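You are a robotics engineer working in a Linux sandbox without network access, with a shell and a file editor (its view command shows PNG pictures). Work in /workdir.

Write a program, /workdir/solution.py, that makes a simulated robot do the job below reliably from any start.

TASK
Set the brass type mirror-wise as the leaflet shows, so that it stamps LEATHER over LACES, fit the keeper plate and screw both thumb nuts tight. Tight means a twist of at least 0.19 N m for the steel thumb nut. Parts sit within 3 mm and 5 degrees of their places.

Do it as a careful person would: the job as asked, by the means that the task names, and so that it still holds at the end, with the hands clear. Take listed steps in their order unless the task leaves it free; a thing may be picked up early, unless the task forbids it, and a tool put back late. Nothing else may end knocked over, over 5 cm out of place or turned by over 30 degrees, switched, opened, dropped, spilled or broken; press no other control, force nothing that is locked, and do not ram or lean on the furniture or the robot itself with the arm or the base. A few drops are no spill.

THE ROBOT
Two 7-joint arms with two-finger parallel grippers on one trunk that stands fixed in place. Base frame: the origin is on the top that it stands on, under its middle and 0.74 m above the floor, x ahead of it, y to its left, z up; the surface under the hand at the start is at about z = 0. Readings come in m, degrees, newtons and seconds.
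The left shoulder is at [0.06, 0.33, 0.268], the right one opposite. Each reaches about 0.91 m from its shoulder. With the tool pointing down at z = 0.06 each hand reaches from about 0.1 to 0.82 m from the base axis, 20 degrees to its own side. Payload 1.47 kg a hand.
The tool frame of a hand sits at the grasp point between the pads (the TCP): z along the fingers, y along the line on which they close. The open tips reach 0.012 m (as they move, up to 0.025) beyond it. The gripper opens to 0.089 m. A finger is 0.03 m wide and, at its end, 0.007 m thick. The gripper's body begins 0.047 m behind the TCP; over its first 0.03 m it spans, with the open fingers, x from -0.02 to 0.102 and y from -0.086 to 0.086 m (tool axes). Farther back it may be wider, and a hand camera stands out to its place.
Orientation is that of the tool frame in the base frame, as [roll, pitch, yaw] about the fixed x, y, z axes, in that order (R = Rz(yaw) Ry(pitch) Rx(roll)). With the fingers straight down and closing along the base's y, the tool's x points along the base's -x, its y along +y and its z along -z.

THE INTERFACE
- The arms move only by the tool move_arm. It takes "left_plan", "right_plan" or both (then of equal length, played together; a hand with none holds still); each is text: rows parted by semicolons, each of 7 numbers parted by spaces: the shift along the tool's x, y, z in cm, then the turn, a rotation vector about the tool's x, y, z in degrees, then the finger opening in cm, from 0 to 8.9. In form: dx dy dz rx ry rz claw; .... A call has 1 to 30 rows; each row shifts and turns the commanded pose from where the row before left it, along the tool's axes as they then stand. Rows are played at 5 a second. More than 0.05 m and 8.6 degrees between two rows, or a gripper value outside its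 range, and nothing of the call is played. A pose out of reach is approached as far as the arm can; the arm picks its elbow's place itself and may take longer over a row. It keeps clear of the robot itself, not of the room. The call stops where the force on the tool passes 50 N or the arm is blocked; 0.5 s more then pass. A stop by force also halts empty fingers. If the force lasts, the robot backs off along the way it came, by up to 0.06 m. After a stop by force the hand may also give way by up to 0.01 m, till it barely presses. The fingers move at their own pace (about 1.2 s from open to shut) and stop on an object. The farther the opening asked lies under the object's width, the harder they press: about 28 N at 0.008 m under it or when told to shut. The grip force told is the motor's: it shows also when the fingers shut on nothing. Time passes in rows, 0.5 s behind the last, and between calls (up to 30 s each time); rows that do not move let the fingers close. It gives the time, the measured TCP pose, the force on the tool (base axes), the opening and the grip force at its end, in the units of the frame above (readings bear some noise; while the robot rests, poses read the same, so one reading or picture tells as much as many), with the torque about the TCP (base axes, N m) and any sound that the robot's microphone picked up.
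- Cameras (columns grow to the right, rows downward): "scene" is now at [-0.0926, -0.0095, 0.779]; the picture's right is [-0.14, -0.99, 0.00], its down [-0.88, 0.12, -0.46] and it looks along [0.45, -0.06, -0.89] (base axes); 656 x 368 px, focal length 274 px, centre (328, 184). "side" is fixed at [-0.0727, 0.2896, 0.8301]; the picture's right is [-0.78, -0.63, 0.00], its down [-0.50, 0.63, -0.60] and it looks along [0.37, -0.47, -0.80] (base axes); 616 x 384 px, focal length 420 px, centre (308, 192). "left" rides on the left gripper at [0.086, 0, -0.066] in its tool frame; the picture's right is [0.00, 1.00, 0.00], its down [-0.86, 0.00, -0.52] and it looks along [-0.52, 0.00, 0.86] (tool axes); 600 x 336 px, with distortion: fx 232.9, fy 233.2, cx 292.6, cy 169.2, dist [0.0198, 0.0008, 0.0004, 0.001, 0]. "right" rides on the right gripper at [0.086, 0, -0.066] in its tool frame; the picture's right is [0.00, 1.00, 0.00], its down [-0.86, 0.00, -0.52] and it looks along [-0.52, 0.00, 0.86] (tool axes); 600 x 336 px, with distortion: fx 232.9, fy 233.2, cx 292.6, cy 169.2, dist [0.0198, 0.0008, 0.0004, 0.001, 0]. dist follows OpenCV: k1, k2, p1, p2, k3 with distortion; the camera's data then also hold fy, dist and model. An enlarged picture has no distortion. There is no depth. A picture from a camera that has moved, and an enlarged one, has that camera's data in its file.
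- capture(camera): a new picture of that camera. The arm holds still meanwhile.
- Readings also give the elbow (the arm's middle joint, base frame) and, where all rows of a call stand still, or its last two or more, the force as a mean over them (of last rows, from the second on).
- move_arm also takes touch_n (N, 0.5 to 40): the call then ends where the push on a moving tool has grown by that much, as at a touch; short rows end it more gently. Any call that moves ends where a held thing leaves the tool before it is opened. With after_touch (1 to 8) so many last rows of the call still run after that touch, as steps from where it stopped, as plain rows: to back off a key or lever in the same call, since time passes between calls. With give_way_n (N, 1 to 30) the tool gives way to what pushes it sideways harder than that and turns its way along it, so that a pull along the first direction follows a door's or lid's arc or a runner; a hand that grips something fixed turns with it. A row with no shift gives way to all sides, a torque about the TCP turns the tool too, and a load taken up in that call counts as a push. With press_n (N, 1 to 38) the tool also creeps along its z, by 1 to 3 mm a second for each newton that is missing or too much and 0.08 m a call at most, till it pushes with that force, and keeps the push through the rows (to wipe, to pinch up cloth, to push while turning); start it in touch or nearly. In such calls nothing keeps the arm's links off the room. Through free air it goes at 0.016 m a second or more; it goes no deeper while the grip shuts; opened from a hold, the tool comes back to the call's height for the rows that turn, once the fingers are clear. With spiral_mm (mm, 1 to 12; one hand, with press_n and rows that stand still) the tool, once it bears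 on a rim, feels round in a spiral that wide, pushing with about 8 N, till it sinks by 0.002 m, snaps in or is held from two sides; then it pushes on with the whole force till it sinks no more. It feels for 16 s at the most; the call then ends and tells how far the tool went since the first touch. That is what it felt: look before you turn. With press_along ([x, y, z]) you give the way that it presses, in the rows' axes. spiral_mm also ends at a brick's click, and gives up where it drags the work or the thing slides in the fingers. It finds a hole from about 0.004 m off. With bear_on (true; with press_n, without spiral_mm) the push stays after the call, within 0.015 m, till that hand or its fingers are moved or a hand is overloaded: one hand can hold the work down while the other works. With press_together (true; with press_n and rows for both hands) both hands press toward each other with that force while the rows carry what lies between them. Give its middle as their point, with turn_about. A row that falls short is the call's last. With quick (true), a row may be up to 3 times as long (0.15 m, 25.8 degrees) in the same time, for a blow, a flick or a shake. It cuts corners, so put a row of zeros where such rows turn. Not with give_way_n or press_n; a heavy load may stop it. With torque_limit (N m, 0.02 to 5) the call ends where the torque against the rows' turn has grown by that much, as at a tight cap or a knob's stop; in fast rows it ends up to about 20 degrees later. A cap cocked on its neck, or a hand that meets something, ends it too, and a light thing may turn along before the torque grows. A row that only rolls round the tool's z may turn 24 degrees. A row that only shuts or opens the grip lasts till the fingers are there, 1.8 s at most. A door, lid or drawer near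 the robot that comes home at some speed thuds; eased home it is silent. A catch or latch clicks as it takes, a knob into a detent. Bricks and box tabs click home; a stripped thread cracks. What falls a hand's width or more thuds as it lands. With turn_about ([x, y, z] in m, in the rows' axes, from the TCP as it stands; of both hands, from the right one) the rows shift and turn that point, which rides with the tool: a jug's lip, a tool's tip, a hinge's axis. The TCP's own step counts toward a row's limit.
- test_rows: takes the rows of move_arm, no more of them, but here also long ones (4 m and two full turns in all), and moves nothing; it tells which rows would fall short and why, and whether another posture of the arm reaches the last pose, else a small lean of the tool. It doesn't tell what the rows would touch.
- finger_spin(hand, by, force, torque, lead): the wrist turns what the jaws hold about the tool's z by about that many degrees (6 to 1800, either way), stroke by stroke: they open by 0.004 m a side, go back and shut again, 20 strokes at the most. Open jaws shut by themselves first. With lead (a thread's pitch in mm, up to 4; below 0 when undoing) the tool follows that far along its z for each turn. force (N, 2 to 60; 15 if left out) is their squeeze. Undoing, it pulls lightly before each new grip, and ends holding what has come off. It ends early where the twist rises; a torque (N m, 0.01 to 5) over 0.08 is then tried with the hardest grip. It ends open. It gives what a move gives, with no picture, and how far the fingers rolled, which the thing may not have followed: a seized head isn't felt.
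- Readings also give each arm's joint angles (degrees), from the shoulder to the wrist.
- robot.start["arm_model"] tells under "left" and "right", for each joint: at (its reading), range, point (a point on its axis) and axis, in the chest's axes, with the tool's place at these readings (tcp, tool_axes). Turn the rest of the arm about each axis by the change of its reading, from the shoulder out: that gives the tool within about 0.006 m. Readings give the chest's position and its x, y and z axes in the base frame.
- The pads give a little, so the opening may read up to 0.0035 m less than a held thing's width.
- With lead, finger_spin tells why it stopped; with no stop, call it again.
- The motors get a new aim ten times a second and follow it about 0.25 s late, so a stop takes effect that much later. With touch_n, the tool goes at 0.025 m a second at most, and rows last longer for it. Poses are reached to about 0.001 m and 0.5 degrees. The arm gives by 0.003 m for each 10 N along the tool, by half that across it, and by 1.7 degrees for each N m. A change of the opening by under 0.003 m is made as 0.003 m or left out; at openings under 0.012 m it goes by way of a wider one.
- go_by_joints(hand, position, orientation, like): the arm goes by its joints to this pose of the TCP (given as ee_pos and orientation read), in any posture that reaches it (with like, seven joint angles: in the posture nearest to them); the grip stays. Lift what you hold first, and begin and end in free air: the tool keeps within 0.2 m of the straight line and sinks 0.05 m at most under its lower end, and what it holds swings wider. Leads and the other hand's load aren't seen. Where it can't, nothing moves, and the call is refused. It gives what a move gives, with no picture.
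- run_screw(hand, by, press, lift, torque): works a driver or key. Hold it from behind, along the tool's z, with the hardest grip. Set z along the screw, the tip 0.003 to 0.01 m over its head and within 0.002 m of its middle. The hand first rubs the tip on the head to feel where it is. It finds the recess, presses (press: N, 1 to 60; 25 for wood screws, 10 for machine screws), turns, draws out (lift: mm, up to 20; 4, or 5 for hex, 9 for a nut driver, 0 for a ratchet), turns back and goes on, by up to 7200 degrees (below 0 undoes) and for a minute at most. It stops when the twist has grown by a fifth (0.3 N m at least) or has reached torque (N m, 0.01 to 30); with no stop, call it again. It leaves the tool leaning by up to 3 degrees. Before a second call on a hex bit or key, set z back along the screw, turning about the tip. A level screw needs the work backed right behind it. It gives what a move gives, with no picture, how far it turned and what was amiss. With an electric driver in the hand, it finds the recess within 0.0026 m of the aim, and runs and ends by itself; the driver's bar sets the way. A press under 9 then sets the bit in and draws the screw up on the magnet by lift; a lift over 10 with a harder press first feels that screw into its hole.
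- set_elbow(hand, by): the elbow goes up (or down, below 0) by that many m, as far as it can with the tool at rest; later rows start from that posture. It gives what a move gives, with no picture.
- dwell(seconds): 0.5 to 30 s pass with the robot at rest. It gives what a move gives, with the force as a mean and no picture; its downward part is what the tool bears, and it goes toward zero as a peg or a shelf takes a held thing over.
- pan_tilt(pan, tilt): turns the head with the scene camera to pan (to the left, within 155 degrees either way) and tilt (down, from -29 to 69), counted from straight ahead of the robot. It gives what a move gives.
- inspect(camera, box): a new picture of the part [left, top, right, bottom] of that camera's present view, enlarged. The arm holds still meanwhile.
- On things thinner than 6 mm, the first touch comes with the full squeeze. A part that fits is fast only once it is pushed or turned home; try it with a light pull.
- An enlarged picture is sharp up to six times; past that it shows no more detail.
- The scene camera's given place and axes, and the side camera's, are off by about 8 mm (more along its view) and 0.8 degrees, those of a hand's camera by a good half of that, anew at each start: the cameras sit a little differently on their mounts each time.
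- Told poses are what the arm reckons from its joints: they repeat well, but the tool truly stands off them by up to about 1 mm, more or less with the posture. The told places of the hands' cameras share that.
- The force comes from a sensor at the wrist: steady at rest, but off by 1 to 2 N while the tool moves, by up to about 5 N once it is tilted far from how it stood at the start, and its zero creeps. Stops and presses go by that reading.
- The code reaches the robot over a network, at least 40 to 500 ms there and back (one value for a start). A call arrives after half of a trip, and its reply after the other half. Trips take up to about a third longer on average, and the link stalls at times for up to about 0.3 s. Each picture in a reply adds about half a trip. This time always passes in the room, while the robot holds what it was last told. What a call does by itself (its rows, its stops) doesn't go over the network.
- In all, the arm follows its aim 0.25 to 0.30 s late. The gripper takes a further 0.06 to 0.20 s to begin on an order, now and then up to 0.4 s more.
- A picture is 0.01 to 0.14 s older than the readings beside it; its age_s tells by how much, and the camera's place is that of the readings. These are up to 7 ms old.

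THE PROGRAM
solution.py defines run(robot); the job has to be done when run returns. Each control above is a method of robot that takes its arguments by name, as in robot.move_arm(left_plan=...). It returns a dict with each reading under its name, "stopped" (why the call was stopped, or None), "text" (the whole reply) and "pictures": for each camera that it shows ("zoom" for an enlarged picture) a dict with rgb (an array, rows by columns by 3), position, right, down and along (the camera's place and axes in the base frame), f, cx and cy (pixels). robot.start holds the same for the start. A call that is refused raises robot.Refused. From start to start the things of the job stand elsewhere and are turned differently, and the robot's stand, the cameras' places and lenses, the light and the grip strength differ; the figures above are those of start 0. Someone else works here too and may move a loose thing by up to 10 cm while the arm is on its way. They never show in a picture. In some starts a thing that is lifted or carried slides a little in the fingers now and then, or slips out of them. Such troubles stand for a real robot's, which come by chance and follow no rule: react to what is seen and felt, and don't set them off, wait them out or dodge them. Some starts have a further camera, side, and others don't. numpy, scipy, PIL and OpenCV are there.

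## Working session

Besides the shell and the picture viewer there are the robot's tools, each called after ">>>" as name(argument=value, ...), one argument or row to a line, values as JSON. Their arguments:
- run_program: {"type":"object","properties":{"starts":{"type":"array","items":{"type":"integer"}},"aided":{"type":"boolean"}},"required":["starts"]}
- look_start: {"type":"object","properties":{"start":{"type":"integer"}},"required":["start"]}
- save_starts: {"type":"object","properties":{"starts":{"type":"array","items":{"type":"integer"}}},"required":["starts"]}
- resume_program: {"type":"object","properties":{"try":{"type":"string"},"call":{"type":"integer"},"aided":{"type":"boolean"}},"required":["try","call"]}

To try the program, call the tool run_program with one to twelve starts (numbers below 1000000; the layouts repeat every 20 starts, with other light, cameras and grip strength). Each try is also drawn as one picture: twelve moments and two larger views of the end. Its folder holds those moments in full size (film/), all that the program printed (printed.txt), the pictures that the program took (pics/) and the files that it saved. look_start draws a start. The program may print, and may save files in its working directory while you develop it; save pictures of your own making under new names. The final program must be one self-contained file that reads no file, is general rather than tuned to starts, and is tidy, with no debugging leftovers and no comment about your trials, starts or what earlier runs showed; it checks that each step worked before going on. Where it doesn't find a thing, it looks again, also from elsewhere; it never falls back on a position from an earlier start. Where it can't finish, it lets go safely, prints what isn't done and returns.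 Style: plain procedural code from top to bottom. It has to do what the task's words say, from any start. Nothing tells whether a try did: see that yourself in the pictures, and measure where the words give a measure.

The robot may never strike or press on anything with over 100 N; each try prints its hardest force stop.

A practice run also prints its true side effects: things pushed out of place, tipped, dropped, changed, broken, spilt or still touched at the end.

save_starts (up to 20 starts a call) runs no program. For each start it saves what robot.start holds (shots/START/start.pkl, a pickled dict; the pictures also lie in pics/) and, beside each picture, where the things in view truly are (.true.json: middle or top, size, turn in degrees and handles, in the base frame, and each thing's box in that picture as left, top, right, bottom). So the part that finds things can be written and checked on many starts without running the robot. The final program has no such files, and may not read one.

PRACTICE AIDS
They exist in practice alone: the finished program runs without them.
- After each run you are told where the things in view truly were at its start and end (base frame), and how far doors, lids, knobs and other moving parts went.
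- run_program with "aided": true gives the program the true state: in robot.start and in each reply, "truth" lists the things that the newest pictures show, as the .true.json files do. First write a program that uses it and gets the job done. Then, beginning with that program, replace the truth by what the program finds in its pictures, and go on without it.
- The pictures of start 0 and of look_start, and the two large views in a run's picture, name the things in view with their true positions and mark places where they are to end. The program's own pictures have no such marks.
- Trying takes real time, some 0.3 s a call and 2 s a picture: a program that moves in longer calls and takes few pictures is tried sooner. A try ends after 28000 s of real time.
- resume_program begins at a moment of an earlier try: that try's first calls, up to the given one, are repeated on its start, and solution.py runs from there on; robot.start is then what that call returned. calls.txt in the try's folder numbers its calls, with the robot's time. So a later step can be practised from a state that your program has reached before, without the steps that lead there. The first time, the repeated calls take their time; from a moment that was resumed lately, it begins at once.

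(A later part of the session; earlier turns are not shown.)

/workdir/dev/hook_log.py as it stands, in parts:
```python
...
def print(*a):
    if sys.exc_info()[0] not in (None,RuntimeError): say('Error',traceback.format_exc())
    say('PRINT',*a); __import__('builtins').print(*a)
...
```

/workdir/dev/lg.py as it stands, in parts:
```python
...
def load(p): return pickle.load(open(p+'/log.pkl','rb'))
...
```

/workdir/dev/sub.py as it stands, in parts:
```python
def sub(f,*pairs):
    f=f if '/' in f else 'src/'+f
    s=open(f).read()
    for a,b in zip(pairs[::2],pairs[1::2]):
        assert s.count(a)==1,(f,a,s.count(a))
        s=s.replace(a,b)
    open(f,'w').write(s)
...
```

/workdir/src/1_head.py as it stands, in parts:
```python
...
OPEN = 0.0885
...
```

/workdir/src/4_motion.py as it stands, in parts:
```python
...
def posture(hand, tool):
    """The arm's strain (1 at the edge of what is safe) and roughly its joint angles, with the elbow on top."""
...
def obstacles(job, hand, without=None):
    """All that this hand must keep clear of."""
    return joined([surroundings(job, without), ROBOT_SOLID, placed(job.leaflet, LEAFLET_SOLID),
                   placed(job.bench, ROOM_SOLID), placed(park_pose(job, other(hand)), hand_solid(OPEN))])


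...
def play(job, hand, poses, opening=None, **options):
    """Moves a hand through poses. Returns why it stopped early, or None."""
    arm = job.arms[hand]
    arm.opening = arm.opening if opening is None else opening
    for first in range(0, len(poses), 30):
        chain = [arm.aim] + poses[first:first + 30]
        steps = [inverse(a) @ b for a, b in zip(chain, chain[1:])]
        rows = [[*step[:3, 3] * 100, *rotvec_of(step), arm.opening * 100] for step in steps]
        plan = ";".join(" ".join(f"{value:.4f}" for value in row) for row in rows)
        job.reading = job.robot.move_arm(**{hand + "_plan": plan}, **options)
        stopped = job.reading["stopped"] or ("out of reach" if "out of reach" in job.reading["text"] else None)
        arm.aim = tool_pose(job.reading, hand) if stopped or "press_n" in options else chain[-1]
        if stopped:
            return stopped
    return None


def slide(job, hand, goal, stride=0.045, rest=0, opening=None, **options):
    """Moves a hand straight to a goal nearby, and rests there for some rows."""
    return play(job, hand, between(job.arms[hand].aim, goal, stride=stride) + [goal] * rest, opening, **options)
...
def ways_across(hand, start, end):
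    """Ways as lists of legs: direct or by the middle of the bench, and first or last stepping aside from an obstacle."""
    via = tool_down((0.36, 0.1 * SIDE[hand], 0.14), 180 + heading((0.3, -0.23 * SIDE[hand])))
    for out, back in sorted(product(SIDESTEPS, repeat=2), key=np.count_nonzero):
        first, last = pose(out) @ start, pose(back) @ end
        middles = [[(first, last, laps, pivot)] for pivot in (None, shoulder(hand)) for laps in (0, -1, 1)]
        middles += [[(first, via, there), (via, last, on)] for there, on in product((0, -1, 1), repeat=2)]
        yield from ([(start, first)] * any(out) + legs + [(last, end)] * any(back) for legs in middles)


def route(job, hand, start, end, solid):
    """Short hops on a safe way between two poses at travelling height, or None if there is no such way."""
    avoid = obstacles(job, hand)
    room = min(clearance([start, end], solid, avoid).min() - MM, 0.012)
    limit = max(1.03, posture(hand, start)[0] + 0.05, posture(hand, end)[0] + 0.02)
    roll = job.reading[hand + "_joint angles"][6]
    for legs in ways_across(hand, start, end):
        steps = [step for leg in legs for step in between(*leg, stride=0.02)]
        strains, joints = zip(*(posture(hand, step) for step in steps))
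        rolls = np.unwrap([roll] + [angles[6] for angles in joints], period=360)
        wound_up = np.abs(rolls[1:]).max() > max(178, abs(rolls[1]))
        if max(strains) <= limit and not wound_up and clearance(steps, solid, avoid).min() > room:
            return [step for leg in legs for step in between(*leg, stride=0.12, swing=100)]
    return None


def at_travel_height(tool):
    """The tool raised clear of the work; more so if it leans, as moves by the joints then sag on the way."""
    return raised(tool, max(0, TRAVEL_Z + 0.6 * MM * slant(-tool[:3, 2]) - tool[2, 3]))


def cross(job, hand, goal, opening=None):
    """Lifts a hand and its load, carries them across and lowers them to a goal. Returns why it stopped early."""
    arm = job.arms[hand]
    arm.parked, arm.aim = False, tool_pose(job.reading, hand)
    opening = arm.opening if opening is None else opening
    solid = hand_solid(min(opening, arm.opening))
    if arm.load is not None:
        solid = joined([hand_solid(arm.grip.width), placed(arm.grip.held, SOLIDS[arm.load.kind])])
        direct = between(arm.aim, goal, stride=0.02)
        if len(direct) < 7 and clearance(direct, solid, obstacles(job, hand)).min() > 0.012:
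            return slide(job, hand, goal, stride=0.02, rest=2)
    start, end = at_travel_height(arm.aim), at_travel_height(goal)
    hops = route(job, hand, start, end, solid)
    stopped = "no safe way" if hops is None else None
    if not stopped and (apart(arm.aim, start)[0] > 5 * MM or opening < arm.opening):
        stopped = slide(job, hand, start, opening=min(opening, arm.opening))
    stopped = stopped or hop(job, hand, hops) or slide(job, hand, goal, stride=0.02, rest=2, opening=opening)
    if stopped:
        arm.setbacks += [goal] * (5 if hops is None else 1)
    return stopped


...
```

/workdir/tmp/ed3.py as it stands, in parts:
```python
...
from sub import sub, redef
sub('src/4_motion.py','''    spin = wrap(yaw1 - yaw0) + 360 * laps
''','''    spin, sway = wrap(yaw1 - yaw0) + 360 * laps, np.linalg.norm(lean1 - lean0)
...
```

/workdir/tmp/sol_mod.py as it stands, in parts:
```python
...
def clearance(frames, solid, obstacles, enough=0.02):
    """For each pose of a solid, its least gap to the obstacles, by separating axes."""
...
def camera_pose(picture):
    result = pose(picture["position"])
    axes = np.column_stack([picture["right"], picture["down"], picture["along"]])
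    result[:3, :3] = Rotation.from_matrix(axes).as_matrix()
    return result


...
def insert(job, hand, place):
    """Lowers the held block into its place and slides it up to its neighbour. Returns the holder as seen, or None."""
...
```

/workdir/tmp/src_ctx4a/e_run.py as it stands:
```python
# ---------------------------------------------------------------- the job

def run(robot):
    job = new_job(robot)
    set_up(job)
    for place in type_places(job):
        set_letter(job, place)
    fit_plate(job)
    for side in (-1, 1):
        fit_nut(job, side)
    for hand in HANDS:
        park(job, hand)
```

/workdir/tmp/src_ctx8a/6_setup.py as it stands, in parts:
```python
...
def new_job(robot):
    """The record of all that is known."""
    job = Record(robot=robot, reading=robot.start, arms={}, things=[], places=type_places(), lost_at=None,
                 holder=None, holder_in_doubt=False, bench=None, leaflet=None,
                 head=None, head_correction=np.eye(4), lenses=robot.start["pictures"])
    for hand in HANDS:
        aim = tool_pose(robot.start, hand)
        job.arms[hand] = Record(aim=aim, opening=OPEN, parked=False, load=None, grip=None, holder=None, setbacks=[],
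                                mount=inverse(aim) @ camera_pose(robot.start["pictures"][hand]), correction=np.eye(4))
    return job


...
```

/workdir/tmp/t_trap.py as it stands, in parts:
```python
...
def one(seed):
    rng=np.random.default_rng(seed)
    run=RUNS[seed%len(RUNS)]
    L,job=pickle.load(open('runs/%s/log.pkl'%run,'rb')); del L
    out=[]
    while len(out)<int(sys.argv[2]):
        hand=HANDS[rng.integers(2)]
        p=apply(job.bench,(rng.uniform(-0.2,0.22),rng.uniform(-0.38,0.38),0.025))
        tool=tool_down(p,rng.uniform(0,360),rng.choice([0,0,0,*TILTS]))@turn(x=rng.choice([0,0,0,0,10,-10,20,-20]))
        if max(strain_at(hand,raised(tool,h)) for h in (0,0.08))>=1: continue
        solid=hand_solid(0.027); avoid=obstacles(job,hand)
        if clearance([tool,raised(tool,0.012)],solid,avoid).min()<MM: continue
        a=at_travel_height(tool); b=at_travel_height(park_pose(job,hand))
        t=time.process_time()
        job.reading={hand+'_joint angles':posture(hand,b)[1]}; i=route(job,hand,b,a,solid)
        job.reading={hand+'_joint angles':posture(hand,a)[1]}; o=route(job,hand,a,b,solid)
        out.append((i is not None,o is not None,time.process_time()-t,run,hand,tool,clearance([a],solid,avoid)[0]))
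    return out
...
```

```bash
cd /workdir && sed -i 's/        t=time.process_time()$/        if clearance([a],solid,avoid)[0]>0.019 and posture(hand,a)[0]<0.93: continue\n        t=time.process_time()/; s/rng.uniform(-0.2,0.22)/rng.uniform(-0.23,0.22)/' tmp/t_trap.py && time python3 tmp/t_trap.py sol_old 60 0; time python3 tmp/t_trap.py sol_mod 60 45
```

```text
Counter({(True, True): 691, (False, False): 27, (False, True): 2}) time mean 0.11 max 1.83
Counter({(True, True): 706, (False, False): 12, (False, True): 2}) time mean 0.21 max 6.40
False False 317 left [ 0.345 -0.259  0.055] z [ 0.315 -0.555 -0.77 ] yaw 94 gap 0.020 st 0.93 roll 148
False False 317 right [0.156 0.108 0.055] z [ 0.827 -0.257 -0.5  ] yaw 163 gap 0.011 st 0.29 roll 150
False False 317 left [0.127 0.181 0.055] z [ 0.724  0.25  -0.643] yaw -161 gap 0.001 st 0.82 roll 164
False False 318 left [ 0.455 -0.12   0.055] z [ 0.633 -0.556 -0.539] yaw 125 gap 0.020 st 0.98 roll 157
False False 315 right [0.268 0.247 0.055] z [ 0.454  0.757 -0.47 ] yaw -110 gap 0.017 st 0.89 roll 157
False True 315 left [ 0.409 -0.322  0.055] z [ 0.575 -0.654 -0.492] yaw 137 gap 0.020 st 0.99 roll 158
False False 314 left [0.083 0.157 0.055] z [ 0.853  0.172 -0.492] yaw -174 gap 0.009 st 0.59 roll 164
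False False 304 left [ 0.352 -0.26   0.055] z [ 0.555 -0.611 -0.565] yaw 125 gap 0.020 st 0.97 roll 146
False False 302 right [ 0.086 -0.204  0.055] z [ 0.645 -0.257 -0.72 ] yaw -180 gap 0.006 st 0.99 roll 142
False True 315 right [ 0.45  -0.172  0.055] z [ 0.739  0.298 -0.604] yaw -142 gap 0.020 st 1.00 roll 164
False False 314 right [0.132 0.121 0.055] z [ 0.906 -0.036 -0.423] yaw 178 gap 0.001 st 0.20 roll 152
False False 304 left [ 0.314 -0.23   0.055] z [ 0.653 -0.575 -0.492] yaw 133 gap 0.010 st 0.81 roll 149
False False 302 left [ 0.206 -0.03   0.055] z [ 0.4   -0.663 -0.633] yaw 113 gap 0.015 st 0.99 roll 164
False False 302 left [ 0.406 -0.311  0.055] z [ 0.41  -0.576 -0.707] yaw 125 gap 0.020 st 0.94 roll 163
real	0m59.559s
user	1m47.205s
sys	0m0.569s

real	1m30.826s
user	2m54.052s
sys	0m0.757s
```

```bash
cd /workdir && python3 - <<'E'
import sys
sys.path.insert(0,'dev')
from sub import sub, redef
sub('src/4_motion.py','"""Ways as lists of legs: direct or by the middle of the bench, and first or last stepping aside from an obstacle."""','"""Ways as lists of legs: direct or by the middle of the bench, with or without a sidestep at either end."""',
'def route(job, hand, start, end, solid):','def route(job, hand, start, end, solid, roll):',
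'''    roll = job.reading[hand + "_joint angles"][6]
    for legs in ways_across''','''    for legs in ways_across''',
'''def at_travel_height(tool):''','''def route_or_retreat(job, hand, start, end, solid):
    """A route from where the hand is. If it is hemmed in, the route first leads back the way that it came."""
    hops = route(job, hand, start, end, solid, job.reading[hand + "_joint angles"][6])
    for count in (4, 12, 36):
        back = job.arms[hand].trail[::-1][:count]
        if hops is None and clearance(back, solid, obstacles(job, hand)).min() > 0:
            onward = route(job, hand, back[-1], end, solid, posture(hand, back[-1])[1][6])
            hops = onward and back + onward
    return hops


def at_travel_height(tool):''',
'    hops = route(job, hand, start, end, solid)\n','    hops = route_or_retreat(job, hand, start, end, solid)\n',
'''        if stopped:
            return stopped
    return None


def ways_across''','''        if stopped:
            return stopped
        job.arms[hand].trail.append(goal)
    return None


def ways_across''')
sub('src/6_setup.py','''        job.arms[hand] = Record(aim=aim, opening=OPEN, parked=False, load=None, grip=None, holder=None, setbacks=[],
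                                mount=''','''        job.arms[hand] = Record(aim=aim, opening=OPEN, parked=False, load=None, grip=None, holder=None,
                                setbacks=[], trail=[], correction=np.eye(4),
                                mount=''',''' @ camera_pose(robot.start["pictures"][hand]), correction=np.eye(4))''',''' @ camera_pose(robot.start["pictures"][hand]))''')
E
awk 'length>120' src/*.py; sed -n '/^def hop/,/^def park(/p' src/4_motion.py; sed -n '/^def new_job/,/^def aim_head/p' src/6_setup.py; grep -n "no safe way" -B3 runs/040_start318/log.txt | head -8; python3 - <<'E'
import pickle
L,J=pickle.load(open('/workdir/runs/040_start317/log.pkl','rb'))
print([(e[0],e[1]) for e in L[-6:]])
L,J=pickle.load(open('/workdir/runs/040_start318/log.pkl','rb'))
print([(e[0],e[1]) for e in L[-6:]])
E
cat tmp/body*.py | head -40; ls tmp/body*
```

```text
def hop(job, hand, goals):
    """Goes to poses in free air by the joints, which keeps the elbow on top. Returns why it stopped early."""
    for goal in goals:
        try:
            job.reading = job.robot.go_by_joints(
                hand=hand, position=goal[:3, 3].tolist(), like=[float(angle) for angle in posture(hand, goal)[1]],
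                orientation=Rotation.from_matrix(goal[:3, :3]).as_euler("xyz", degrees=True).tolist())
            job.arms[hand].aim, stopped = tool_pose(job.reading, hand), job.reading["stopped"]
        except job.robot.Refused:  # near the other arm, only rows are allowed
            stopped = slide(job, hand, goal)
        if stopped:
            return stopped
        job.arms[hand].trail.append(goal)
    return None


def ways_across(hand, start, end):
    """Ways as lists of legs: direct or by the middle of the bench, with or without a sidestep at either end."""
    via = tool_down((0.36, 0.1 * SIDE[hand], 0.14), 180 + heading((0.3, -0.23 * SIDE[hand])))
    for out, back in sorted(product(SIDESTEPS, repeat=2), key=np.count_nonzero):
        first, last = pose(out) @ start, pose(back) @ end
        middles = [[(first, last, laps, pivot)] for pivot in (None, shoulder(hand)) for laps in (0, -1, 1)]
        middles += [[(first, via, there), (via, last, on)] for there, on in product((0, -1, 1), repeat=2)]
        yield from ([(start, first)] * any(out) + legs + [(last, end)] * any(back) for legs in middles)


def route(job, hand, start, end, solid, roll):
    """Short hops on a safe way between two poses at travelling height, or None if there is no such way."""
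    avoid = obstacles(job, hand)
    room = min(clearance([start, end], solid, avoid).min() - MM, 0.012)
    limit = max(1.03, posture(hand, start)[0] + 0.05, posture(hand, end)[0] + 0.02)
    for legs in ways_across(hand, start, end):
        steps = [step for leg in legs for step in between(*leg, stride=0.02)]
        strains, joints = zip(*(posture(hand, step) for step in steps))
        rolls = np.unwrap([roll] + [angles[6] for angles in joints], period=360)
        wound_up = np.abs(rolls[1:]).max() > max(178, abs(rolls[1]))
        if max(strains) <= limit and not wound_up and clearance(steps, solid, avoid).min() > room:
            return [step for leg in legs for step in between(*leg, stride=0.12, swing=100)]
    return None


def route_or_retreat(job, hand, start, end, solid):
    """A route from where the hand is. If it is hemmed in, the route first leads back the way that it came."""
    hops = route(job, hand, start, end, solid, job.reading[hand + "_joint angles"][6])
    for count in (4, 12, 36):
        back = job.arms[hand].trail[::-1][:count]
        if hops is None and clearance(back, solid, obstacles(job, hand)).min() > 0:
            onward = route(job, hand, back[-1], end, solid, posture(hand, back[-1])[1][6])
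            hops = onward and back + onward
    return hops


def at_travel_height(tool):
    """The tool raised clear of the work; more so if it leans, as moves by the joints then sag on the way."""
    return raised(tool, max(0, TRAVEL_Z + 0.6 * MM * slant(-tool[:3, 2]) - tool[2, 3]))


def cross(job, hand, goal, opening=None):
    """Lifts a hand and its load, carries them across and lowers them to a goal. Returns why it stopped early."""
    arm = job.arms[hand]
    arm.parked, arm.aim = False, tool_pose(job.reading, hand)
    opening = arm.opening if opening is None else opening
    solid = hand_solid(min(opening, arm.opening))
    if arm.load is not None:
        solid = joined([hand_solid(arm.grip.width), placed(arm.grip.held, SOLIDS[arm.load.kind])])
        direct = between(arm.aim, goal, stride=0.02)
        if len(direct) < 7 and clearance(direct, solid, obstacles(job, hand)).min() > 0.012:
            return slide(job, hand, goal, stride=0.02, rest=2)
    start, end = at_travel_height(arm.aim), at_travel_height(goal)
    hops = route_or_retreat(job, hand, start, end, solid)
    stopped = "no safe way" if hops is None else None
    if not stopped and (apart(arm.aim, start)[0] > 5 * MM or opening < arm.opening):
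        stopped = slide(job, hand, start, opening=min(opening, arm.opening))
    stopped = stopped or hop(job, hand, hops) or slide(job, hand, goal, stride=0.02, rest=2, opening=opening)
    if stopped:
        arm.setbacks += [goal] * (5 if hops is None else 1)
    return stopped


def park(job, hand):
def new_job(robot):
    """The record of all that is known."""
    job = Record(robot=robot, reading=robot.start, arms={}, things=[], places=type_places(), lost_at=None,
                 holder=None, holder_in_doubt=False, bench=None, leaflet=None,
                 head=None, head_correction=np.eye(4), lenses=robot.start["pictures"])
    for hand in HANDS:
        aim = tool_pose(robot.start, hand)
        job.arms[hand] = Record(aim=aim, opening=OPEN, parked=False, load=None, grip=None, holder=None,
                                setbacks=[], trail=[], correction=np.eye(4),
                                mount=inverse(aim) @ camera_pose(robot.start["pictures"][hand]))
    return job


def aim_head(job, target):
123- 968.8 c637     put_down left
124- 980.1 c643       in hand True shift [ 0.2 -0.3  0. ] rot [-0.   0.2 -0. ] sup 0.90 
125- 985.9 c645         move left {'touch_n': 4} err [-0.2 -0.5  3.5] F [-1.  -1.5  1.6] w16.0 TOUCH
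126: 989.1 c647       = cross no safe way
127: 989.1 c647       = cross no safe way
128: 989.1 c647       = cross no safe way
129- 989.1 c647 PRINT Stopped, as the left hand cannot get out of the way. Not done: setting the type, fitting the keeper plate, tightening the right thumb nut, tightening the left thumb nut.
130: 989.1 c647 = cross no safe way
[('inhand', 575), ('look', 589), ('pick', 602), ('inhand', 616), ('look', 633), ('pick', 642)]
[('look', 585), ('look', 592), ('look', 602), ('look', 626), ('pick', 630), ('inhand', 643)]
def run(robot):
    job=resumed(robot)
    job.lost_at=np.array([0.2845,-0.0088,0.0945])
    spots=likely_spots(job)
    for _ in range(14):
        if not lacking(job): break
        examine(job,*next(spots))
    say('lacking',lacking(job))
    if lacking(job): return
    review_type(job)
    set_type(job)
    fit_plate(job)
    for hand in HANDS: park(job,hand)
def run(robot):
    R=robot.start
    print(R['text'][-900:])
tmp/body.py
tmp/body_spin.py
```

```bash
cd /workdir; ls; ls src dev; wc -l src/*.py; ls runs | tail -15
```

```text
dev
pics
runs
shots
solution.py
src
start0
tmp
dev:
arm0.py
base.py
brief.sh
brief2.sh
build.py
cal0.py
dims.py
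fk.py
glyph0.py
glyph1.py
hook_cal.py
hook_collect.py
hook_elbow.py
hook_fault.py
hook_fault2.py
hook_finger.py
hook_ins.py
hook_log.py
hook_nut1.py
lg.py
meas0.py
meas1.py
meas2.py
mkresume.py
mont.py
sub.py
t_block.py
t_ih2.py
t_inhand.py
t_ins.py
t_nut.py
t_plan.py
t_plan2.py
t_post.py
t_route.py
t_setup.py
t_sh.py
t_spots.py
vis0.py

src:
1_head.py
2_geom.py
3_shapes.py
4_motion.py
5_vision.py
6_setup.py
7_things.py
8_stock.py
9_grips.py
a_handle.py
b_type.py
c_plate.py
d_nuts.py
e_run.py
    41 src/1_head.py
   127 src/2_geom.py
   124 src/3_shapes.py
   221 src/4_motion.py
   213 src/5_vision.py
   119 src/6_setup.py
   247 src/7_things.py
   193 src/8_stock.py
   177 src/9_grips.py
   192 src/a_handle.py
   164 src/b_type.py
    74 src/c_plate.py
   141 src/d_nuts.py
    37 src/e_run.py
  2070 total
037_start306
038_start306
039_start302
039_start304
039_start306
039_start308
040_start306
040_start312
040_start313
040_start314
040_start315
040_start316
040_start317
040_start318
040_start319
```

```bash
cd /workdir; grep -n "SIDESTEPS" src/*.py; grep -n "def " src/*.py | wc -l; cat dev/build.py; cat dev/hook_log.py
```

```text
src/1_head.py:33:SIDESTEPS = ((0, 0, 0), (-0.07, 0, 0.02), (0.09, 0, 0.02))  # none, off the leaflet, and off the robot's trunk
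src/4_motion.py:150:    for out, back in sorted(product(SIDESTEPS, repeat=2), key=np.count_nonzero):
183
import sys,glob
s=''.join(open(f).read() for f in sorted(glob.glob('/workdir/src/*.py'))).rstrip()+'\n'
for h in sys.argv[1:]: s+='\n\n'+open(h).read()
open('/workdir/solution.py','w').write(s)
compile(s,'solution.py','exec')
import pickle, time, sys, traceback
np.set_printoptions(precision=1,suppress=True,linewidth=200)
LOG=[]; JT=open('joints.txt','w'); TXT=open('log.txt','w'); G={'depth':0,'calls':0}
def say(*a):
    j=G.get('job'); TXT.write('%6.1f c%-4d'%(j.reading['t'] if j else 0,G['calls'])+'  '*G['depth']+' '.join(str(x) for x in a)+'\n'); TXT.flush()
def P(f): return '%s %s'%(f[:3,3]*1000,rotvec_of(f))
def TH(t): return 'None' if t is None else '%s %s %s tilt%.0f yaw%.1f s%.2f'%(t.kind,t.letter,t.pose[:3,3]*1000,slant(t.pose[:3,2]),heading(t.pose[:3,0]),getattr(t,'score',0))
_mv=make_view
def make_view(picture,correction):
    v=_mv(picture,correction); v.png=cv2.imencode('.jpg',picture['rgb'],[1,95])[1]; v.call=G['calls']; G['views']=[v]; return v
def wrapf(name,before=None,after=None):
    f=globals()[name]
    def g(*a,**k):
        if before: say(name,before(*a,**k)); G['depth']+=1
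        try: r=f(*a,**k)
        finally:
            if before: G['depth']-=1
        if after:
            s=after(r,*a,**k)
            if s is not None: say('=',name,s)
        return r
    globals()[name]=g
def keepviews(tag,views,extra):
    LOG.append((tag,G['calls'],[{k:x for k,x in vars(v).items() if k!='rgb'} for v in views],extra))
def snap(j): return pickle.loads(pickle.dumps(Record(**{k:x for k,x in vars(j).items() if k not in('robot','reading','lenses')})))
_play=play
def play(job,hand,poses,opening=None,**o):
    r=_play(job,hand,poses,opening,**o); R=job.reading
    JT.write('%.0f c%d %s j %s el %s tcp %s yaw %.0f tilt %.0f st %.2f roll %.0f %s\n'%(R['t'],G['calls'],hand[0],np.round(R[hand+'_joint angles']).astype(int),np.round(np.array(R[hand+'_elbow'])*1000).astype(int),np.round(np.array(R[hand+'_ee_pos'])*1000).astype(int),swing_and_yaw(tool_pose(R,hand))[1],slant(-tool_pose(R,hand)[:3,2]),posture(hand,tool_pose(R,hand))[0],posture(hand,tool_pose(R,hand))[1][6],' '.join(l for l in R['text'].split('\n') if 'out of reach' in l)[:300])); JT.flush()
    if r or (o and o.get('touch_n') not in (5,6)): say('  move',hand,o,'err',(np.array(R[hand+'_ee_pos'])-poses[-1][:3,3])*1000,'F',np.array(R[hand+'_contact_force']),'w%.1f'%(R[hand+'_grip_width']*1000),'TOUCH' if 'as much as was asked' in (r or '') else (r or '')[:110])
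    return r
wrapf('cross',after=lambda r,*a,**k: r and r[:150])
wrapf('work_on',lambda j,p:p.name)
wrapf('review_type',lambda j:'',lambda r,j:r)
wrapf('drag',lambda j,t:TH(t))
wrapf('track_holder',None,lambda r,j:P(inverse(j.bench)@j.holder))
wrapf('rearrange',lambda j,t:TH(t))
wrapf('put_down',lambda j,h:h)
wrapf('overviews',lambda j,b:b)
_sh=still_held
def still_held(job,hand):
    had=job.arms[hand].load; r=_sh(job,hand)
    if had and not r: say('LOST',had.kind,job.lost_at*1000)
    return r
wrapf('examine',after=lambda r,j,s,*a,**k:'%s -> %s'%(s[:2]*1000,TH(r)))
wrapf('examine_plate',after=lambda r,j,s,*a:TH(r))
wrapf('look_at',after=lambda r,j,s,*a,**k:keepviews('look',r,(s,snap(j))))
wrapf('pick',lambda j,t,g:'%s | %s w%.0f open%.0f tilt%.0f cost%.1f held %s'%(TH(t),g.hand,g.width*1000,g.opening*1000,slant(-g.tool[:3,2]),g.cost,g.held[:3,3]*1000),lambda r,j,t,g:'%s w%.1f'%(r,j.reading[g.hand+'_grip_width']*1000))
_lih=look_in_hand
def look_in_hand(job,hand):
    a=job.arms[hand]; h0=a.grip.held; s=snap(job); r=_lih(job,hand); keepviews('inhand',G['views'][-1:],(hand,s,a.grip.held))
    say('in hand',r,'shift',(a.grip.held[:3,3]-h0[:3,3])*1000,'rot',rotvec_of(a.grip.held@inverse(h0)),'sup %.2f'%G['sup'],TR(a.load.kind,(G['views'][-1].tool@a.grip.held)[:3,3])); return r
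def TR(kind,p):
    T=[np.array(t.get('centre',t.get('top'))) for t in G.get('truth',[]) if kind in t['name']]
    if not T: return ''
    d=min((t-p for t in T),key=np.linalg.norm); return 'TRUE-EST %s'%(d@G['job'].holder[:3,:3]*1000)
_fe=fit_edges
def fit_edges(*a,**k):
    r=_fe(*a,**k); G['sup']=r[1]; return r
_hv=hand_view
def hand_view(job,hand,target,span):
    v=_hv(job,hand,target,span)
    who=sys._getframe(1).f_code.co_name
    if who in('pick','work_on','sight_holder'): keepviews(who,[v],(hand,target,snap(job)))
    return v
wrapf('sight_holder',after=lambda r,j,h,*a:'None' if r is None else P(inverse(j.arms[h].holder)@r)+' sup %.2f '%G['sup']+TR('holder',apply(r,(0.039,0,0))))
wrapf('insert',None,lambda r,*a:'FAILED' if r is None else None)
wrapf('start_nut',lambda j,h,s:s,lambda r,*a:r)
wrapf('tighten',lambda j,h,*a:h,lambda r,*a:r)
wrapf('nut_on_stud',None,lambda r,*a:TH(r))
wrapf('lower_plate',lambda j,h:h,lambda r,*a:r)
_si=sits_in
_rl=read_letter
def read_letter(*a):
    G['rl']=_rl(*a); return G['rl']
def sits_in(views,place,holder):
    r=_si(views,place,holder); l,f,k=G['rl']
    say('sits',r,place.letter,l,'like %.2f sup %.2f'%(k,G['sup']),P(inverse(holder@place.local)@f))
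    return r
_nj=new_job
class Counter:
    def __init__(s,r): s.r=r; s.start=r.start; s.Refused=r.Refused
    def __getattr__(s,n):
        f=getattr(s.r,n)
        def g(**k):
            if G['calls']>3300: raise RuntimeError('call limit')
            G['calls']+=1; R=f(**k)
            if R.get('truth'): G['truth']=R['truth']
            for line in R['text'].split('\n'):
                if any(w in line for w in('sound','heard','thud','crack','click')): say('  SOUND',line[:150])
            if 'right_elbow' in R and G.get('job') and G['job'].holder is not None: G['elbow']=min(G.get('elbow',0),R['right_elbow'][1]-G['job'].holder[1,3])
            if n=='go_by_joints': h=k['hand']; JT.write('%.0f c%d HOP %s j %s like %s %s\n'%(R['t'],G['calls'],h[0],np.round(R[h+'_joint angles']).astype(int),np.round(k['like']).astype(int),R['stopped']))
            if n=='finger_spin': h=k['hand']; say('spin',k,'z %.1f'%(R[h+'_ee_pos'][2]*1000),np.array(R[h+'_ee_pos'][:2])*1000,'j7',R[h+'_joint angles'][6],R['stopped'],{x:R[x] for x in R if not x.startswith(('left','right','chest','head')) and x not in('text','pictures','truth','t','stopped')},R['text'].split('\n')[-1][:200])
            return R
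        return g
def new_job(robot):
    G['job']=_nj(robot); return G['job']
_run=run
def print(*a):
    if sys.exc_info()[0] not in (None,RuntimeError): say('Error',traceback.format_exc())
    say('PRINT',*a); __import__('builtins').print(*a)
def run(robot):
    t0=time.process_time()
    try: _run(Counter(robot))
    except Exception:
        say(traceback.format_exc()); print(traceback.format_exc()[-500:])
    finally:
        say('end cpu %.0f elbow %.2f peak MB %d'%(time.process_time()-t0,G.get('elbow',0),__import__('resource').getrusage(0).ru_maxrss/1024))
        pickle.dump((LOG,snap(G['job'])),open('log.pkl','wb'))
```

```bash
cd /workdir; cat src/1_head.py src/4_motion.py
```

```text
"""Sets brass type for LEATHER over LACES, fits the keeper plate and tightens both thumb nuts.

Poses are 4 x 4 matrices in the base frame; lengths are in metres and angles in degrees.
The holder's frame lies in the middle of its top face, with x toward its handle.
The bench's frame is where the holder's was when it was first seen.
A block's frame lies in its middle, with y toward the letter's head and z out of its face.
A nut's faces look alike, but its thread takes one way round only; its z is the way thought to belong on top.
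"""
from itertools import product
from operator import itemgetter
from types import SimpleNamespace as Record

import cv2
import numpy as np
from scipy.spatial.transform import Rotation

MM = 0.001
RATING, SUPPORT = itemgetter(0), itemgetter(1)  # of a rated option, and of a fitted pose
HANDS = ("left", "right")
SIDE = {"left": 1, "right": -1}

BOARD_TOP = 14 * MM
HOLDER_TOP = 30 * MM
SLOT_DEPTH = 8 * MM
STUD_Y = 88 * MM
ROWS = (("LEATHER", 17 * MM, 57.2 * MM), ("LACES", -17 * MM, 41.1 * MM))  # word, x, half length
BLOCK_HALF = np.array([8, 11.5, 12.2]) * MM
PLATE_HALF = np.array([30, 102, 2]) * MM
NUT_HALF = np.array([12.5, 12.5, 5]) * MM
LEAFLET_LEAN = 32

TRAVEL_Z = 0.115
SIDESTEPS = ((0, 0, 0), (-0.07, 0, 0.02), (0.09, 0, 0.02))  # none, off the leaflet, and off the robot's trunk
CLOSE_LOOKS = ((0.056, 0.09, 0.105), (0.016, 0, 0.105), (0.056, -0.09, 0.105))
WIDE_LOOKS = ((0.01, 0.06, 0.17), (0.01, -0.06, 0.17))
OPEN = 0.0885
SPINNING_OPENING = 0.033
NUT_TORQUE = 0.28
LESSER_TORQUES = [0.25, 0.25, 0.22, 0.22, 0.2, 0.2]  # still tight; asked in turn where the fingers slip


# ---------------------------------------------------------------- moving

def tool_pose(reading, hand):
    result = pose(reading[hand + "_ee_pos"])
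    result[:3, :3] = Rotation.from_euler("xyz", reading[hand + "_orientation"], degrees=True).as_matrix()
    return result


def other(hand):
    return HANDS[1 - HANDS.index(hand)]


def shoulder(hand):
    return np.array([0.06, 0.33 * SIDE[hand], 0.268])


def posture(hand, tool):
    """The arm's strain (1 at the edge of what is safe) and roughly its joint angles, with the elbow on top."""
    along = tool[:3, 2]
    flange = tool[:3, 3] - 0.247 * along - shoulder(hand)
    forearm = np.array([*unit(flange[:2]), -0.6])
    for _ in range(4):
        offset = unit(forearm - along * (forearm @ along))
        wrist = flange - 0.076 * offset
        out, span = np.hypot(*wrist[:2]), np.linalg.norm(wrist)
        rise = np.arctan2(wrist[2], out) + np.arccos(np.clip((span ** 2 - 0.0347) / (0.5954 * span), -1, 1))
        dip = np.arctan2(wrist[2] - 0.2977 * np.sin(rise), out - 0.2977 * np.cos(rise)) - 0.2225
        forearm = np.array([*unit(wrist[:2]) * np.cos(dip), np.sin(dip)])
    bend = np.degrees(np.arccos(np.clip(forearm @ along, -1, 1)))
    inward = -SIDE[hand] * heading(wrist)
    elbow_out = -0.2977 * np.cos(rise) * np.sin(np.radians(np.clip(inward + 25, 0, 90)))
    strain = max(abs(span - 0.392) / 0.242, (100 - bend) / 88, (bend - 100) / 50, elbow_out / 0.14)
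    return strain, [inward, 80 - np.degrees(rise), 0, 10 + np.degrees(rise - dip), 0, bend,
                    SIDE[hand] * heading(offset @ tool[:3, :3])]


def strain_at(hand, tool):
    """The arm's strain, counting also the roll of its wrist and how near it comes to the other arm's base."""
    strain, joints = posture(hand, tool)
    body = apply(tool, [(0, 0, -0.08), (0, 0, -0.25)])
    room = np.linalg.norm((body - shoulder(other(hand)))[:, :2], axis=1).min()
    return max(strain, abs(joints[6]) / 165, 2 - room / 0.19)


def thing_solid(thing):
    return placed(thing.pose, SOLIDS[thing.kind])


def fixtures(job):
    return joined([TABLE_SOLID, placed(job.bench, joined([BOARD_SOLID, RESTS_SOLID])),
                   placed(job.holder, HOLDER_SOLID)])


def surroundings(job, without=None):
    return joined([fixtures(job)] + [thing_solid(thing) for thing in job.things if thing is not without])


def obstacles(job, hand, without=None):
    """All that this hand must keep clear of."""
    return joined([surroundings(job, without), ROBOT_SOLID, placed(job.leaflet, LEAFLET_SOLID),
                   placed(job.bench, ROOM_SOLID), placed(park_pose(job, other(hand)), hand_solid(OPEN))])


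def park_pose(job, hand):
    return tool_down((0.36, job.bench[1, 3] + 0.52 * SIDE[hand], 0.2), 180)


def swing_and_yaw(tool):
    """Splits a tool's attitude into a lean, as a rotation vector, and a yaw."""
    upright = level(tool @ turn(y=180))
    return rotvec_of(tool @ turn(y=180) @ inverse(upright)), heading(upright[:3, 0])


def between(start, end, laps=0, pivot=None, stride=0.045, swing=7):
    """Poses from start to end, at most a stride and a swing apart: straight, or in an arc about a pivot."""
    (lean0, yaw0), (lean1, yaw1) = swing_and_yaw(start), swing_and_yaw(end)
    spin, sway = wrap(yaw1 - yaw0) + 360 * laps, np.linalg.norm(lean1 - lean0)
    a, b = start[:3, 3], end[:3, 3]
    length = np.linalg.norm(b - a) * (1 if pivot is None else 1.3)
    count = int(np.ceil(max(length / stride, np.hypot(spin, sway) / swing, sway / 20.5, 1)))
    poses = []
    for part in np.arange(1, count + 1) / count:
        point = a + (b - a) * part
        if pivot is not None:
            radius = (1 - part) * np.hypot(*(a - pivot)[:2]) + part * np.hypot(*(b - pivot)[:2])
            point[:2] = pivot[:2] + radius * unit((point - pivot)[:2])
        poses.append(pose(point, lean0 + (lean1 - lean0) * part) @ tool_down((0, 0, 0), yaw0 + spin * part))
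    return poses


def play(job, hand, poses, opening=None, **options):
    """Moves a hand through poses. Returns why it stopped early, or None."""
    arm = job.arms[hand]
    arm.opening = arm.opening if opening is None else opening
    for first in range(0, len(poses), 30):
        chain = [arm.aim] + poses[first:first + 30]
        steps = [inverse(a) @ b for a, b in zip(chain, chain[1:])]
        rows = [[*step[:3, 3] * 100, *rotvec_of(step), arm.opening * 100] for step in steps]
        plan = ";".join(" ".join(f"{value:.4f}" for value in row) for row in rows)
        job.reading = job.robot.move_arm(**{hand + "_plan": plan}, **options)
        stopped = job.reading["stopped"] or ("out of reach" if "out of reach" in job.reading["text"] else None)
        arm.aim = tool_pose(job.reading, hand) if stopped or "press_n" in options else chain[-1]
        if stopped:
            return stopped
    return None


def slide(job, hand, goal, stride=0.045, rest=0, opening=None, **options):
    """Moves a hand straight to a goal nearby, and rests there for some rows."""
    return play(job, hand, between(job.arms[hand].aim, goal, stride=stride) + [goal] * rest, opening, **options)


def settle(job, hand, goal):
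    """Brings a hand that is in free air, and near its goal, exactly there."""
    for _ in range(3):
        job.arms[hand].aim = tool_pose(job.reading, hand)
        distance, angle = apart(job.arms[hand].aim, goal)
        if distance < 0.3 * MM and angle < 0.3:
            break
        stopped = slide(job, hand, goal, stride=0.01, rest=1)
        if stopped:
            return stopped
    return None


def set_grip(job, hand, opening):
    play(job, hand, [job.arms[hand].aim] * 2, opening)
    return job.reading[hand + "_grip_width"]


def hop(job, hand, goals):
    """Goes to poses in free air by the joints, which keeps the elbow on top. Returns why it stopped early."""
    for goal in goals:
        try:
            job.reading = job.robot.go_by_joints(
                hand=hand, position=goal[:3, 3].tolist(), like=[float(angle) for angle in posture(hand, goal)[1]],
                orientation=Rotation.from_matrix(goal[:3, :3]).as_euler("xyz", degrees=True).tolist())
            job.arms[hand].aim, stopped = tool_pose(job.reading, hand), job.reading["stopped"]
        except job.robot.Refused:  # near the other arm, only rows are allowed
            stopped = slide(job, hand, goal)
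        if stopped:
            return stopped
        job.arms[hand].trail.append(goal)
    return None


def ways_across(hand, start, end):
    """Ways as lists of legs: direct or by the middle of the bench, with or without a sidestep at either end."""
    via = tool_down((0.36, 0.1 * SIDE[hand], 0.14), 180 + heading((0.3, -0.23 * SIDE[hand])))
    for out, back in sorted(product(SIDESTEPS, repeat=2), key=np.count_nonzero):
        first, last = pose(out) @ start, pose(back) @ end
        middles = [[(first, last, laps, pivot)] for pivot in (None, shoulder(hand)) for laps in (0, -1, 1)]
        middles += [[(first, via, there), (via, last, on)] for there, on in product((0, -1, 1), repeat=2)]
        yield from ([(start, first)] * any(out) + legs + [(last, end)] * any(back) for legs in middles)


def route(job, hand, start, end, solid, roll):
    """Short hops on a safe way between two poses at travelling height, or None if there is no such way."""
    avoid = obstacles(job, hand)
    room = min(clearance([start, end], solid, avoid).min() - MM, 0.012)
    limit = max(1.03, posture(hand, start)[0] + 0.05, posture(hand, end)[0] + 0.02)
    for legs in ways_across(hand, start, end):
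        steps = [step for leg in legs for step in between(*leg, stride=0.02)]
        strains, joints = zip(*(posture(hand, step) for step in steps))
        rolls = np.unwrap([roll] + [angles[6] for angles in joints], period=360)
        wound_up = np.abs(rolls[1:]).max() > max(178, abs(rolls[1]))
        if max(strains) <= limit and not wound_up and clearance(steps, solid, avoid).min() > room:
            return [step for leg in legs for step in between(*leg, stride=0.12, swing=100)]
    return None


def route_or_retreat(job, hand, start, end, solid):
    """A route from where the hand is. If it is hemmed in, the route first leads back the way that it came."""
    hops = route(job, hand, start, end, solid, job.reading[hand + "_joint angles"][6])
    for count in (4, 12, 36):
        back = job.arms[hand].trail[::-1][:count]
        if hops is None and clearance(back, solid, obstacles(job, hand)).min() > 0:
            onward = route(job, hand, back[-1], end, solid, posture(hand, back[-1])[1][6])
            hops = onward and back + onward
    return hops


def at_travel_height(tool):
    """The tool raised clear of the work; more so if it leans, as moves by the joints then sag on the way."""
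    return raised(tool, max(0, TRAVEL_Z + 0.6 * MM * slant(-tool[:3, 2]) - tool[2, 3]))


def cross(job, hand, goal, opening=None):
    """Lifts a hand and its load, carries them across and lowers them to a goal. Returns why it stopped early."""
    arm = job.arms[hand]
    arm.parked, arm.aim = False, tool_pose(job.reading, hand)
    opening = arm.opening if opening is None else opening
    solid = hand_solid(min(opening, arm.opening))
    if arm.load is not None:
        solid = joined([hand_solid(arm.grip.width), placed(arm.grip.held, SOLIDS[arm.load.kind])])
        direct = between(arm.aim, goal, stride=0.02)
        if len(direct) < 7 and clearance(direct, solid, obstacles(job, hand)).min() > 0.012:
            return slide(job, hand, goal, stride=0.02, rest=2)
    start, end = at_travel_height(arm.aim), at_travel_height(goal)
    hops = route_or_retreat(job, hand, start, end, solid)
    stopped = "no safe way" if hops is None else None
    if not stopped and (apart(arm.aim, start)[0] > 5 * MM or opening < arm.opening):
        stopped = slide(job, hand, start, opening=min(opening, arm.opening))
    stopped = stopped or hop(job, hand, hops) or slide(job, hand, goal, stride=0.02, rest=2, opening=opening)
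    if stopped:
        arm.setbacks += [goal] * (5 if hops is None else 1)
    return stopped


def park(job, hand):
    if not job.arms[hand].parked and all(cross(job, hand, park_pose(job, hand)) for _ in range(3)):
        raise RuntimeError(f"the {hand} hand cannot get out of the way")
    job.arms[hand].parked = True


def travel(job, hand, goal, opening=None):
    """Takes a hand to a goal while the other one is parked. Returns why it stopped early."""
    park(job, other(hand))
    return cross(job, hand, goal, opening)
```

```bash
cd /workdir; python3 dev/build.py dev/hook_log.py; wc -l solution.py; cat dev/brief.sh; cat dev/brief2.sh
```

```text
2181 solution.py
#!/bin/bash
# brief.sh run : the unusual lines of a log
grep -E "LOST|FAULT|PRINT|drag|spiral|FAILED|False|SOUND|cross|out of reach|None$|Error|end cpu|= tighten|nut_on|= examine_plate" $1/log.txt | grep -v "overviews False" | cut -c1-${2:-150}
#!/bin/bash
awk -v a=$2 -v b=$3 '$1>=a && $1<=b' $1/log.txt | grep -v "sits True\|sits False . None\|'touch_n': 10\|overviews\| spin " | awk '{ if ($0 ~ /examine .* -> None/) {n++; if (n<=2) print} else { if (n>2) print "   ... " n " empty examines"; n=0; print } } END {if (n>2) print "   ... " n " empty examines"}' | sed 's/  */ /g; s/\[ /[/g' | cut -c1-${4:-140}
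```

```bash
cd /workdir; grep -n "def clearance" -A14 src/*.py; grep -n "trail" src/*.py; cat src/e_run.py
```

```text
src/2_geom.py:93:def clearance(frames, solid, obstacles, enough=0.02):
src/2_geom.py-94-    """For each pose of a solid, its least gap to the obstacles, by separating axes."""
src/2_geom.py-95-    moving = np.asarray(frames)[:, None] @ solid[0]
src/2_geom.py-96-    offset = moving[:, :, None, :3, 3] - obstacles[0][:, :3, 3]
src/2_geom.py-97-    outside = np.abs(np.einsum("nmoi,oij->nmoj", offset, obstacles[0][:, :3, :3])) - obstacles[1]
src/2_geom.py-98-    rough = np.linalg.norm(np.maximum(outside, 0), axis=-1) - np.linalg.norm(solid[1], axis=1)[:, None]
src/2_geom.py-99-    n, m, o = np.nonzero(rough < enough)
src/2_geom.py-100-    axes = moving[n, m, :3, :3]
src/2_geom.py-101-    r = axes.transpose(0, 2, 1) @ obstacles[0][o, :3, :3]
src/2_geom.py-102-    t = np.einsum("ki,kij->kj", -offset[n, m, o], axes)
src/2_geom.py-103-    a, b, size = solid[1][m], obstacles[1][o], np.abs(r)
src/2_geom.py-104-    gap = np.maximum((np.abs(t) - a - np.einsum("kij,kj->ki", size, b)).max(axis=1),
src/2_geom.py-105-                     (np.abs(np.einsum("ki,kij->kj", t, r)) - b - np.einsum("ki,kij->kj", a, size)).max(axis=1))
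src/2_geom.py-106-    for i, j in np.ndindex(3, 3):
src/2_geom.py-107-        i1, i2, j1, j2 = (i + 1) % 3, (i + 2) % 3, (j + 1) % 3, (j + 2) % 3
src/4_motion.py:143:        job.arms[hand].trail.append(goal)
src/4_motion.py:176:        back = job.arms[hand].trail[::-1][:count]
src/6_setup.py:11:                                setbacks=[], trail=[], correction=np.eye(4),
# ---------------------------------------------------------------- the job

def let_go(job, hand):
    """Sets down whatever a hand still holds, and takes the hand out of the way."""
    arm = job.arms[hand]
    for lay_down in (put_plate_back if arm.load and arm.load.kind == "plate" else put_down, lower_here, park):
        try:
            if job.leaflet is not None and (lay_down is park or arm.load is not None):
                lay_down(job, hand)
        except Exception as trouble:
            print(f"The {hand} hand: {trouble}.")


def lower_here(job, hand):
    """Lowers the load straight down until it touches, and releases it."""
    arm = job.arms[hand]
    slide(job, hand, moved_to(arm.aim, (*arm.aim[:2, 3], 0.02)), stride=3 * MM, touch_n=4)
    release(job, hand)


def run(robot):
    job = new_job(robot)
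    steps = [("finding the work", lambda: set_up(job)),
             ("setting the type", lambda: set_type(job)),
             ("fitting the keeper plate", lambda: fit_plate(job)),
             ("tightening the right thumb nut", lambda: fit_nut(job, -1)),
             ("tightening the left thumb nut", lambda: fit_nut(job, 1))]
    for k, (_, step) in enumerate(steps):
        try:
            step()
        except Exception as trouble:
            print(f"Stopped, as {trouble}. Not done: {', '.join(name for name, _ in steps[k:])}.")
            break
    else:
        print("The type is set, the keeper plate is on and both thumb nuts are tight.")
    for hand in sorted(HANDS, key=lambda name: job.arms[name].load is None):
        let_go(job, hand)
```

```bash
cd /workdir; python3 - <<'E'
import sys
sys.path.insert(0,'dev')
from sub import sub
sub('src/4_motion.py','        if hops is None and clearance(back, solid, obstacles(job, hand)).min() > 0:','        if hops is None and back and clearance(back, solid, obstacles(job, hand)).min() > 0:')
E
python3 dev/build.py dev/hook_log.py
```

```text
(no output)
```

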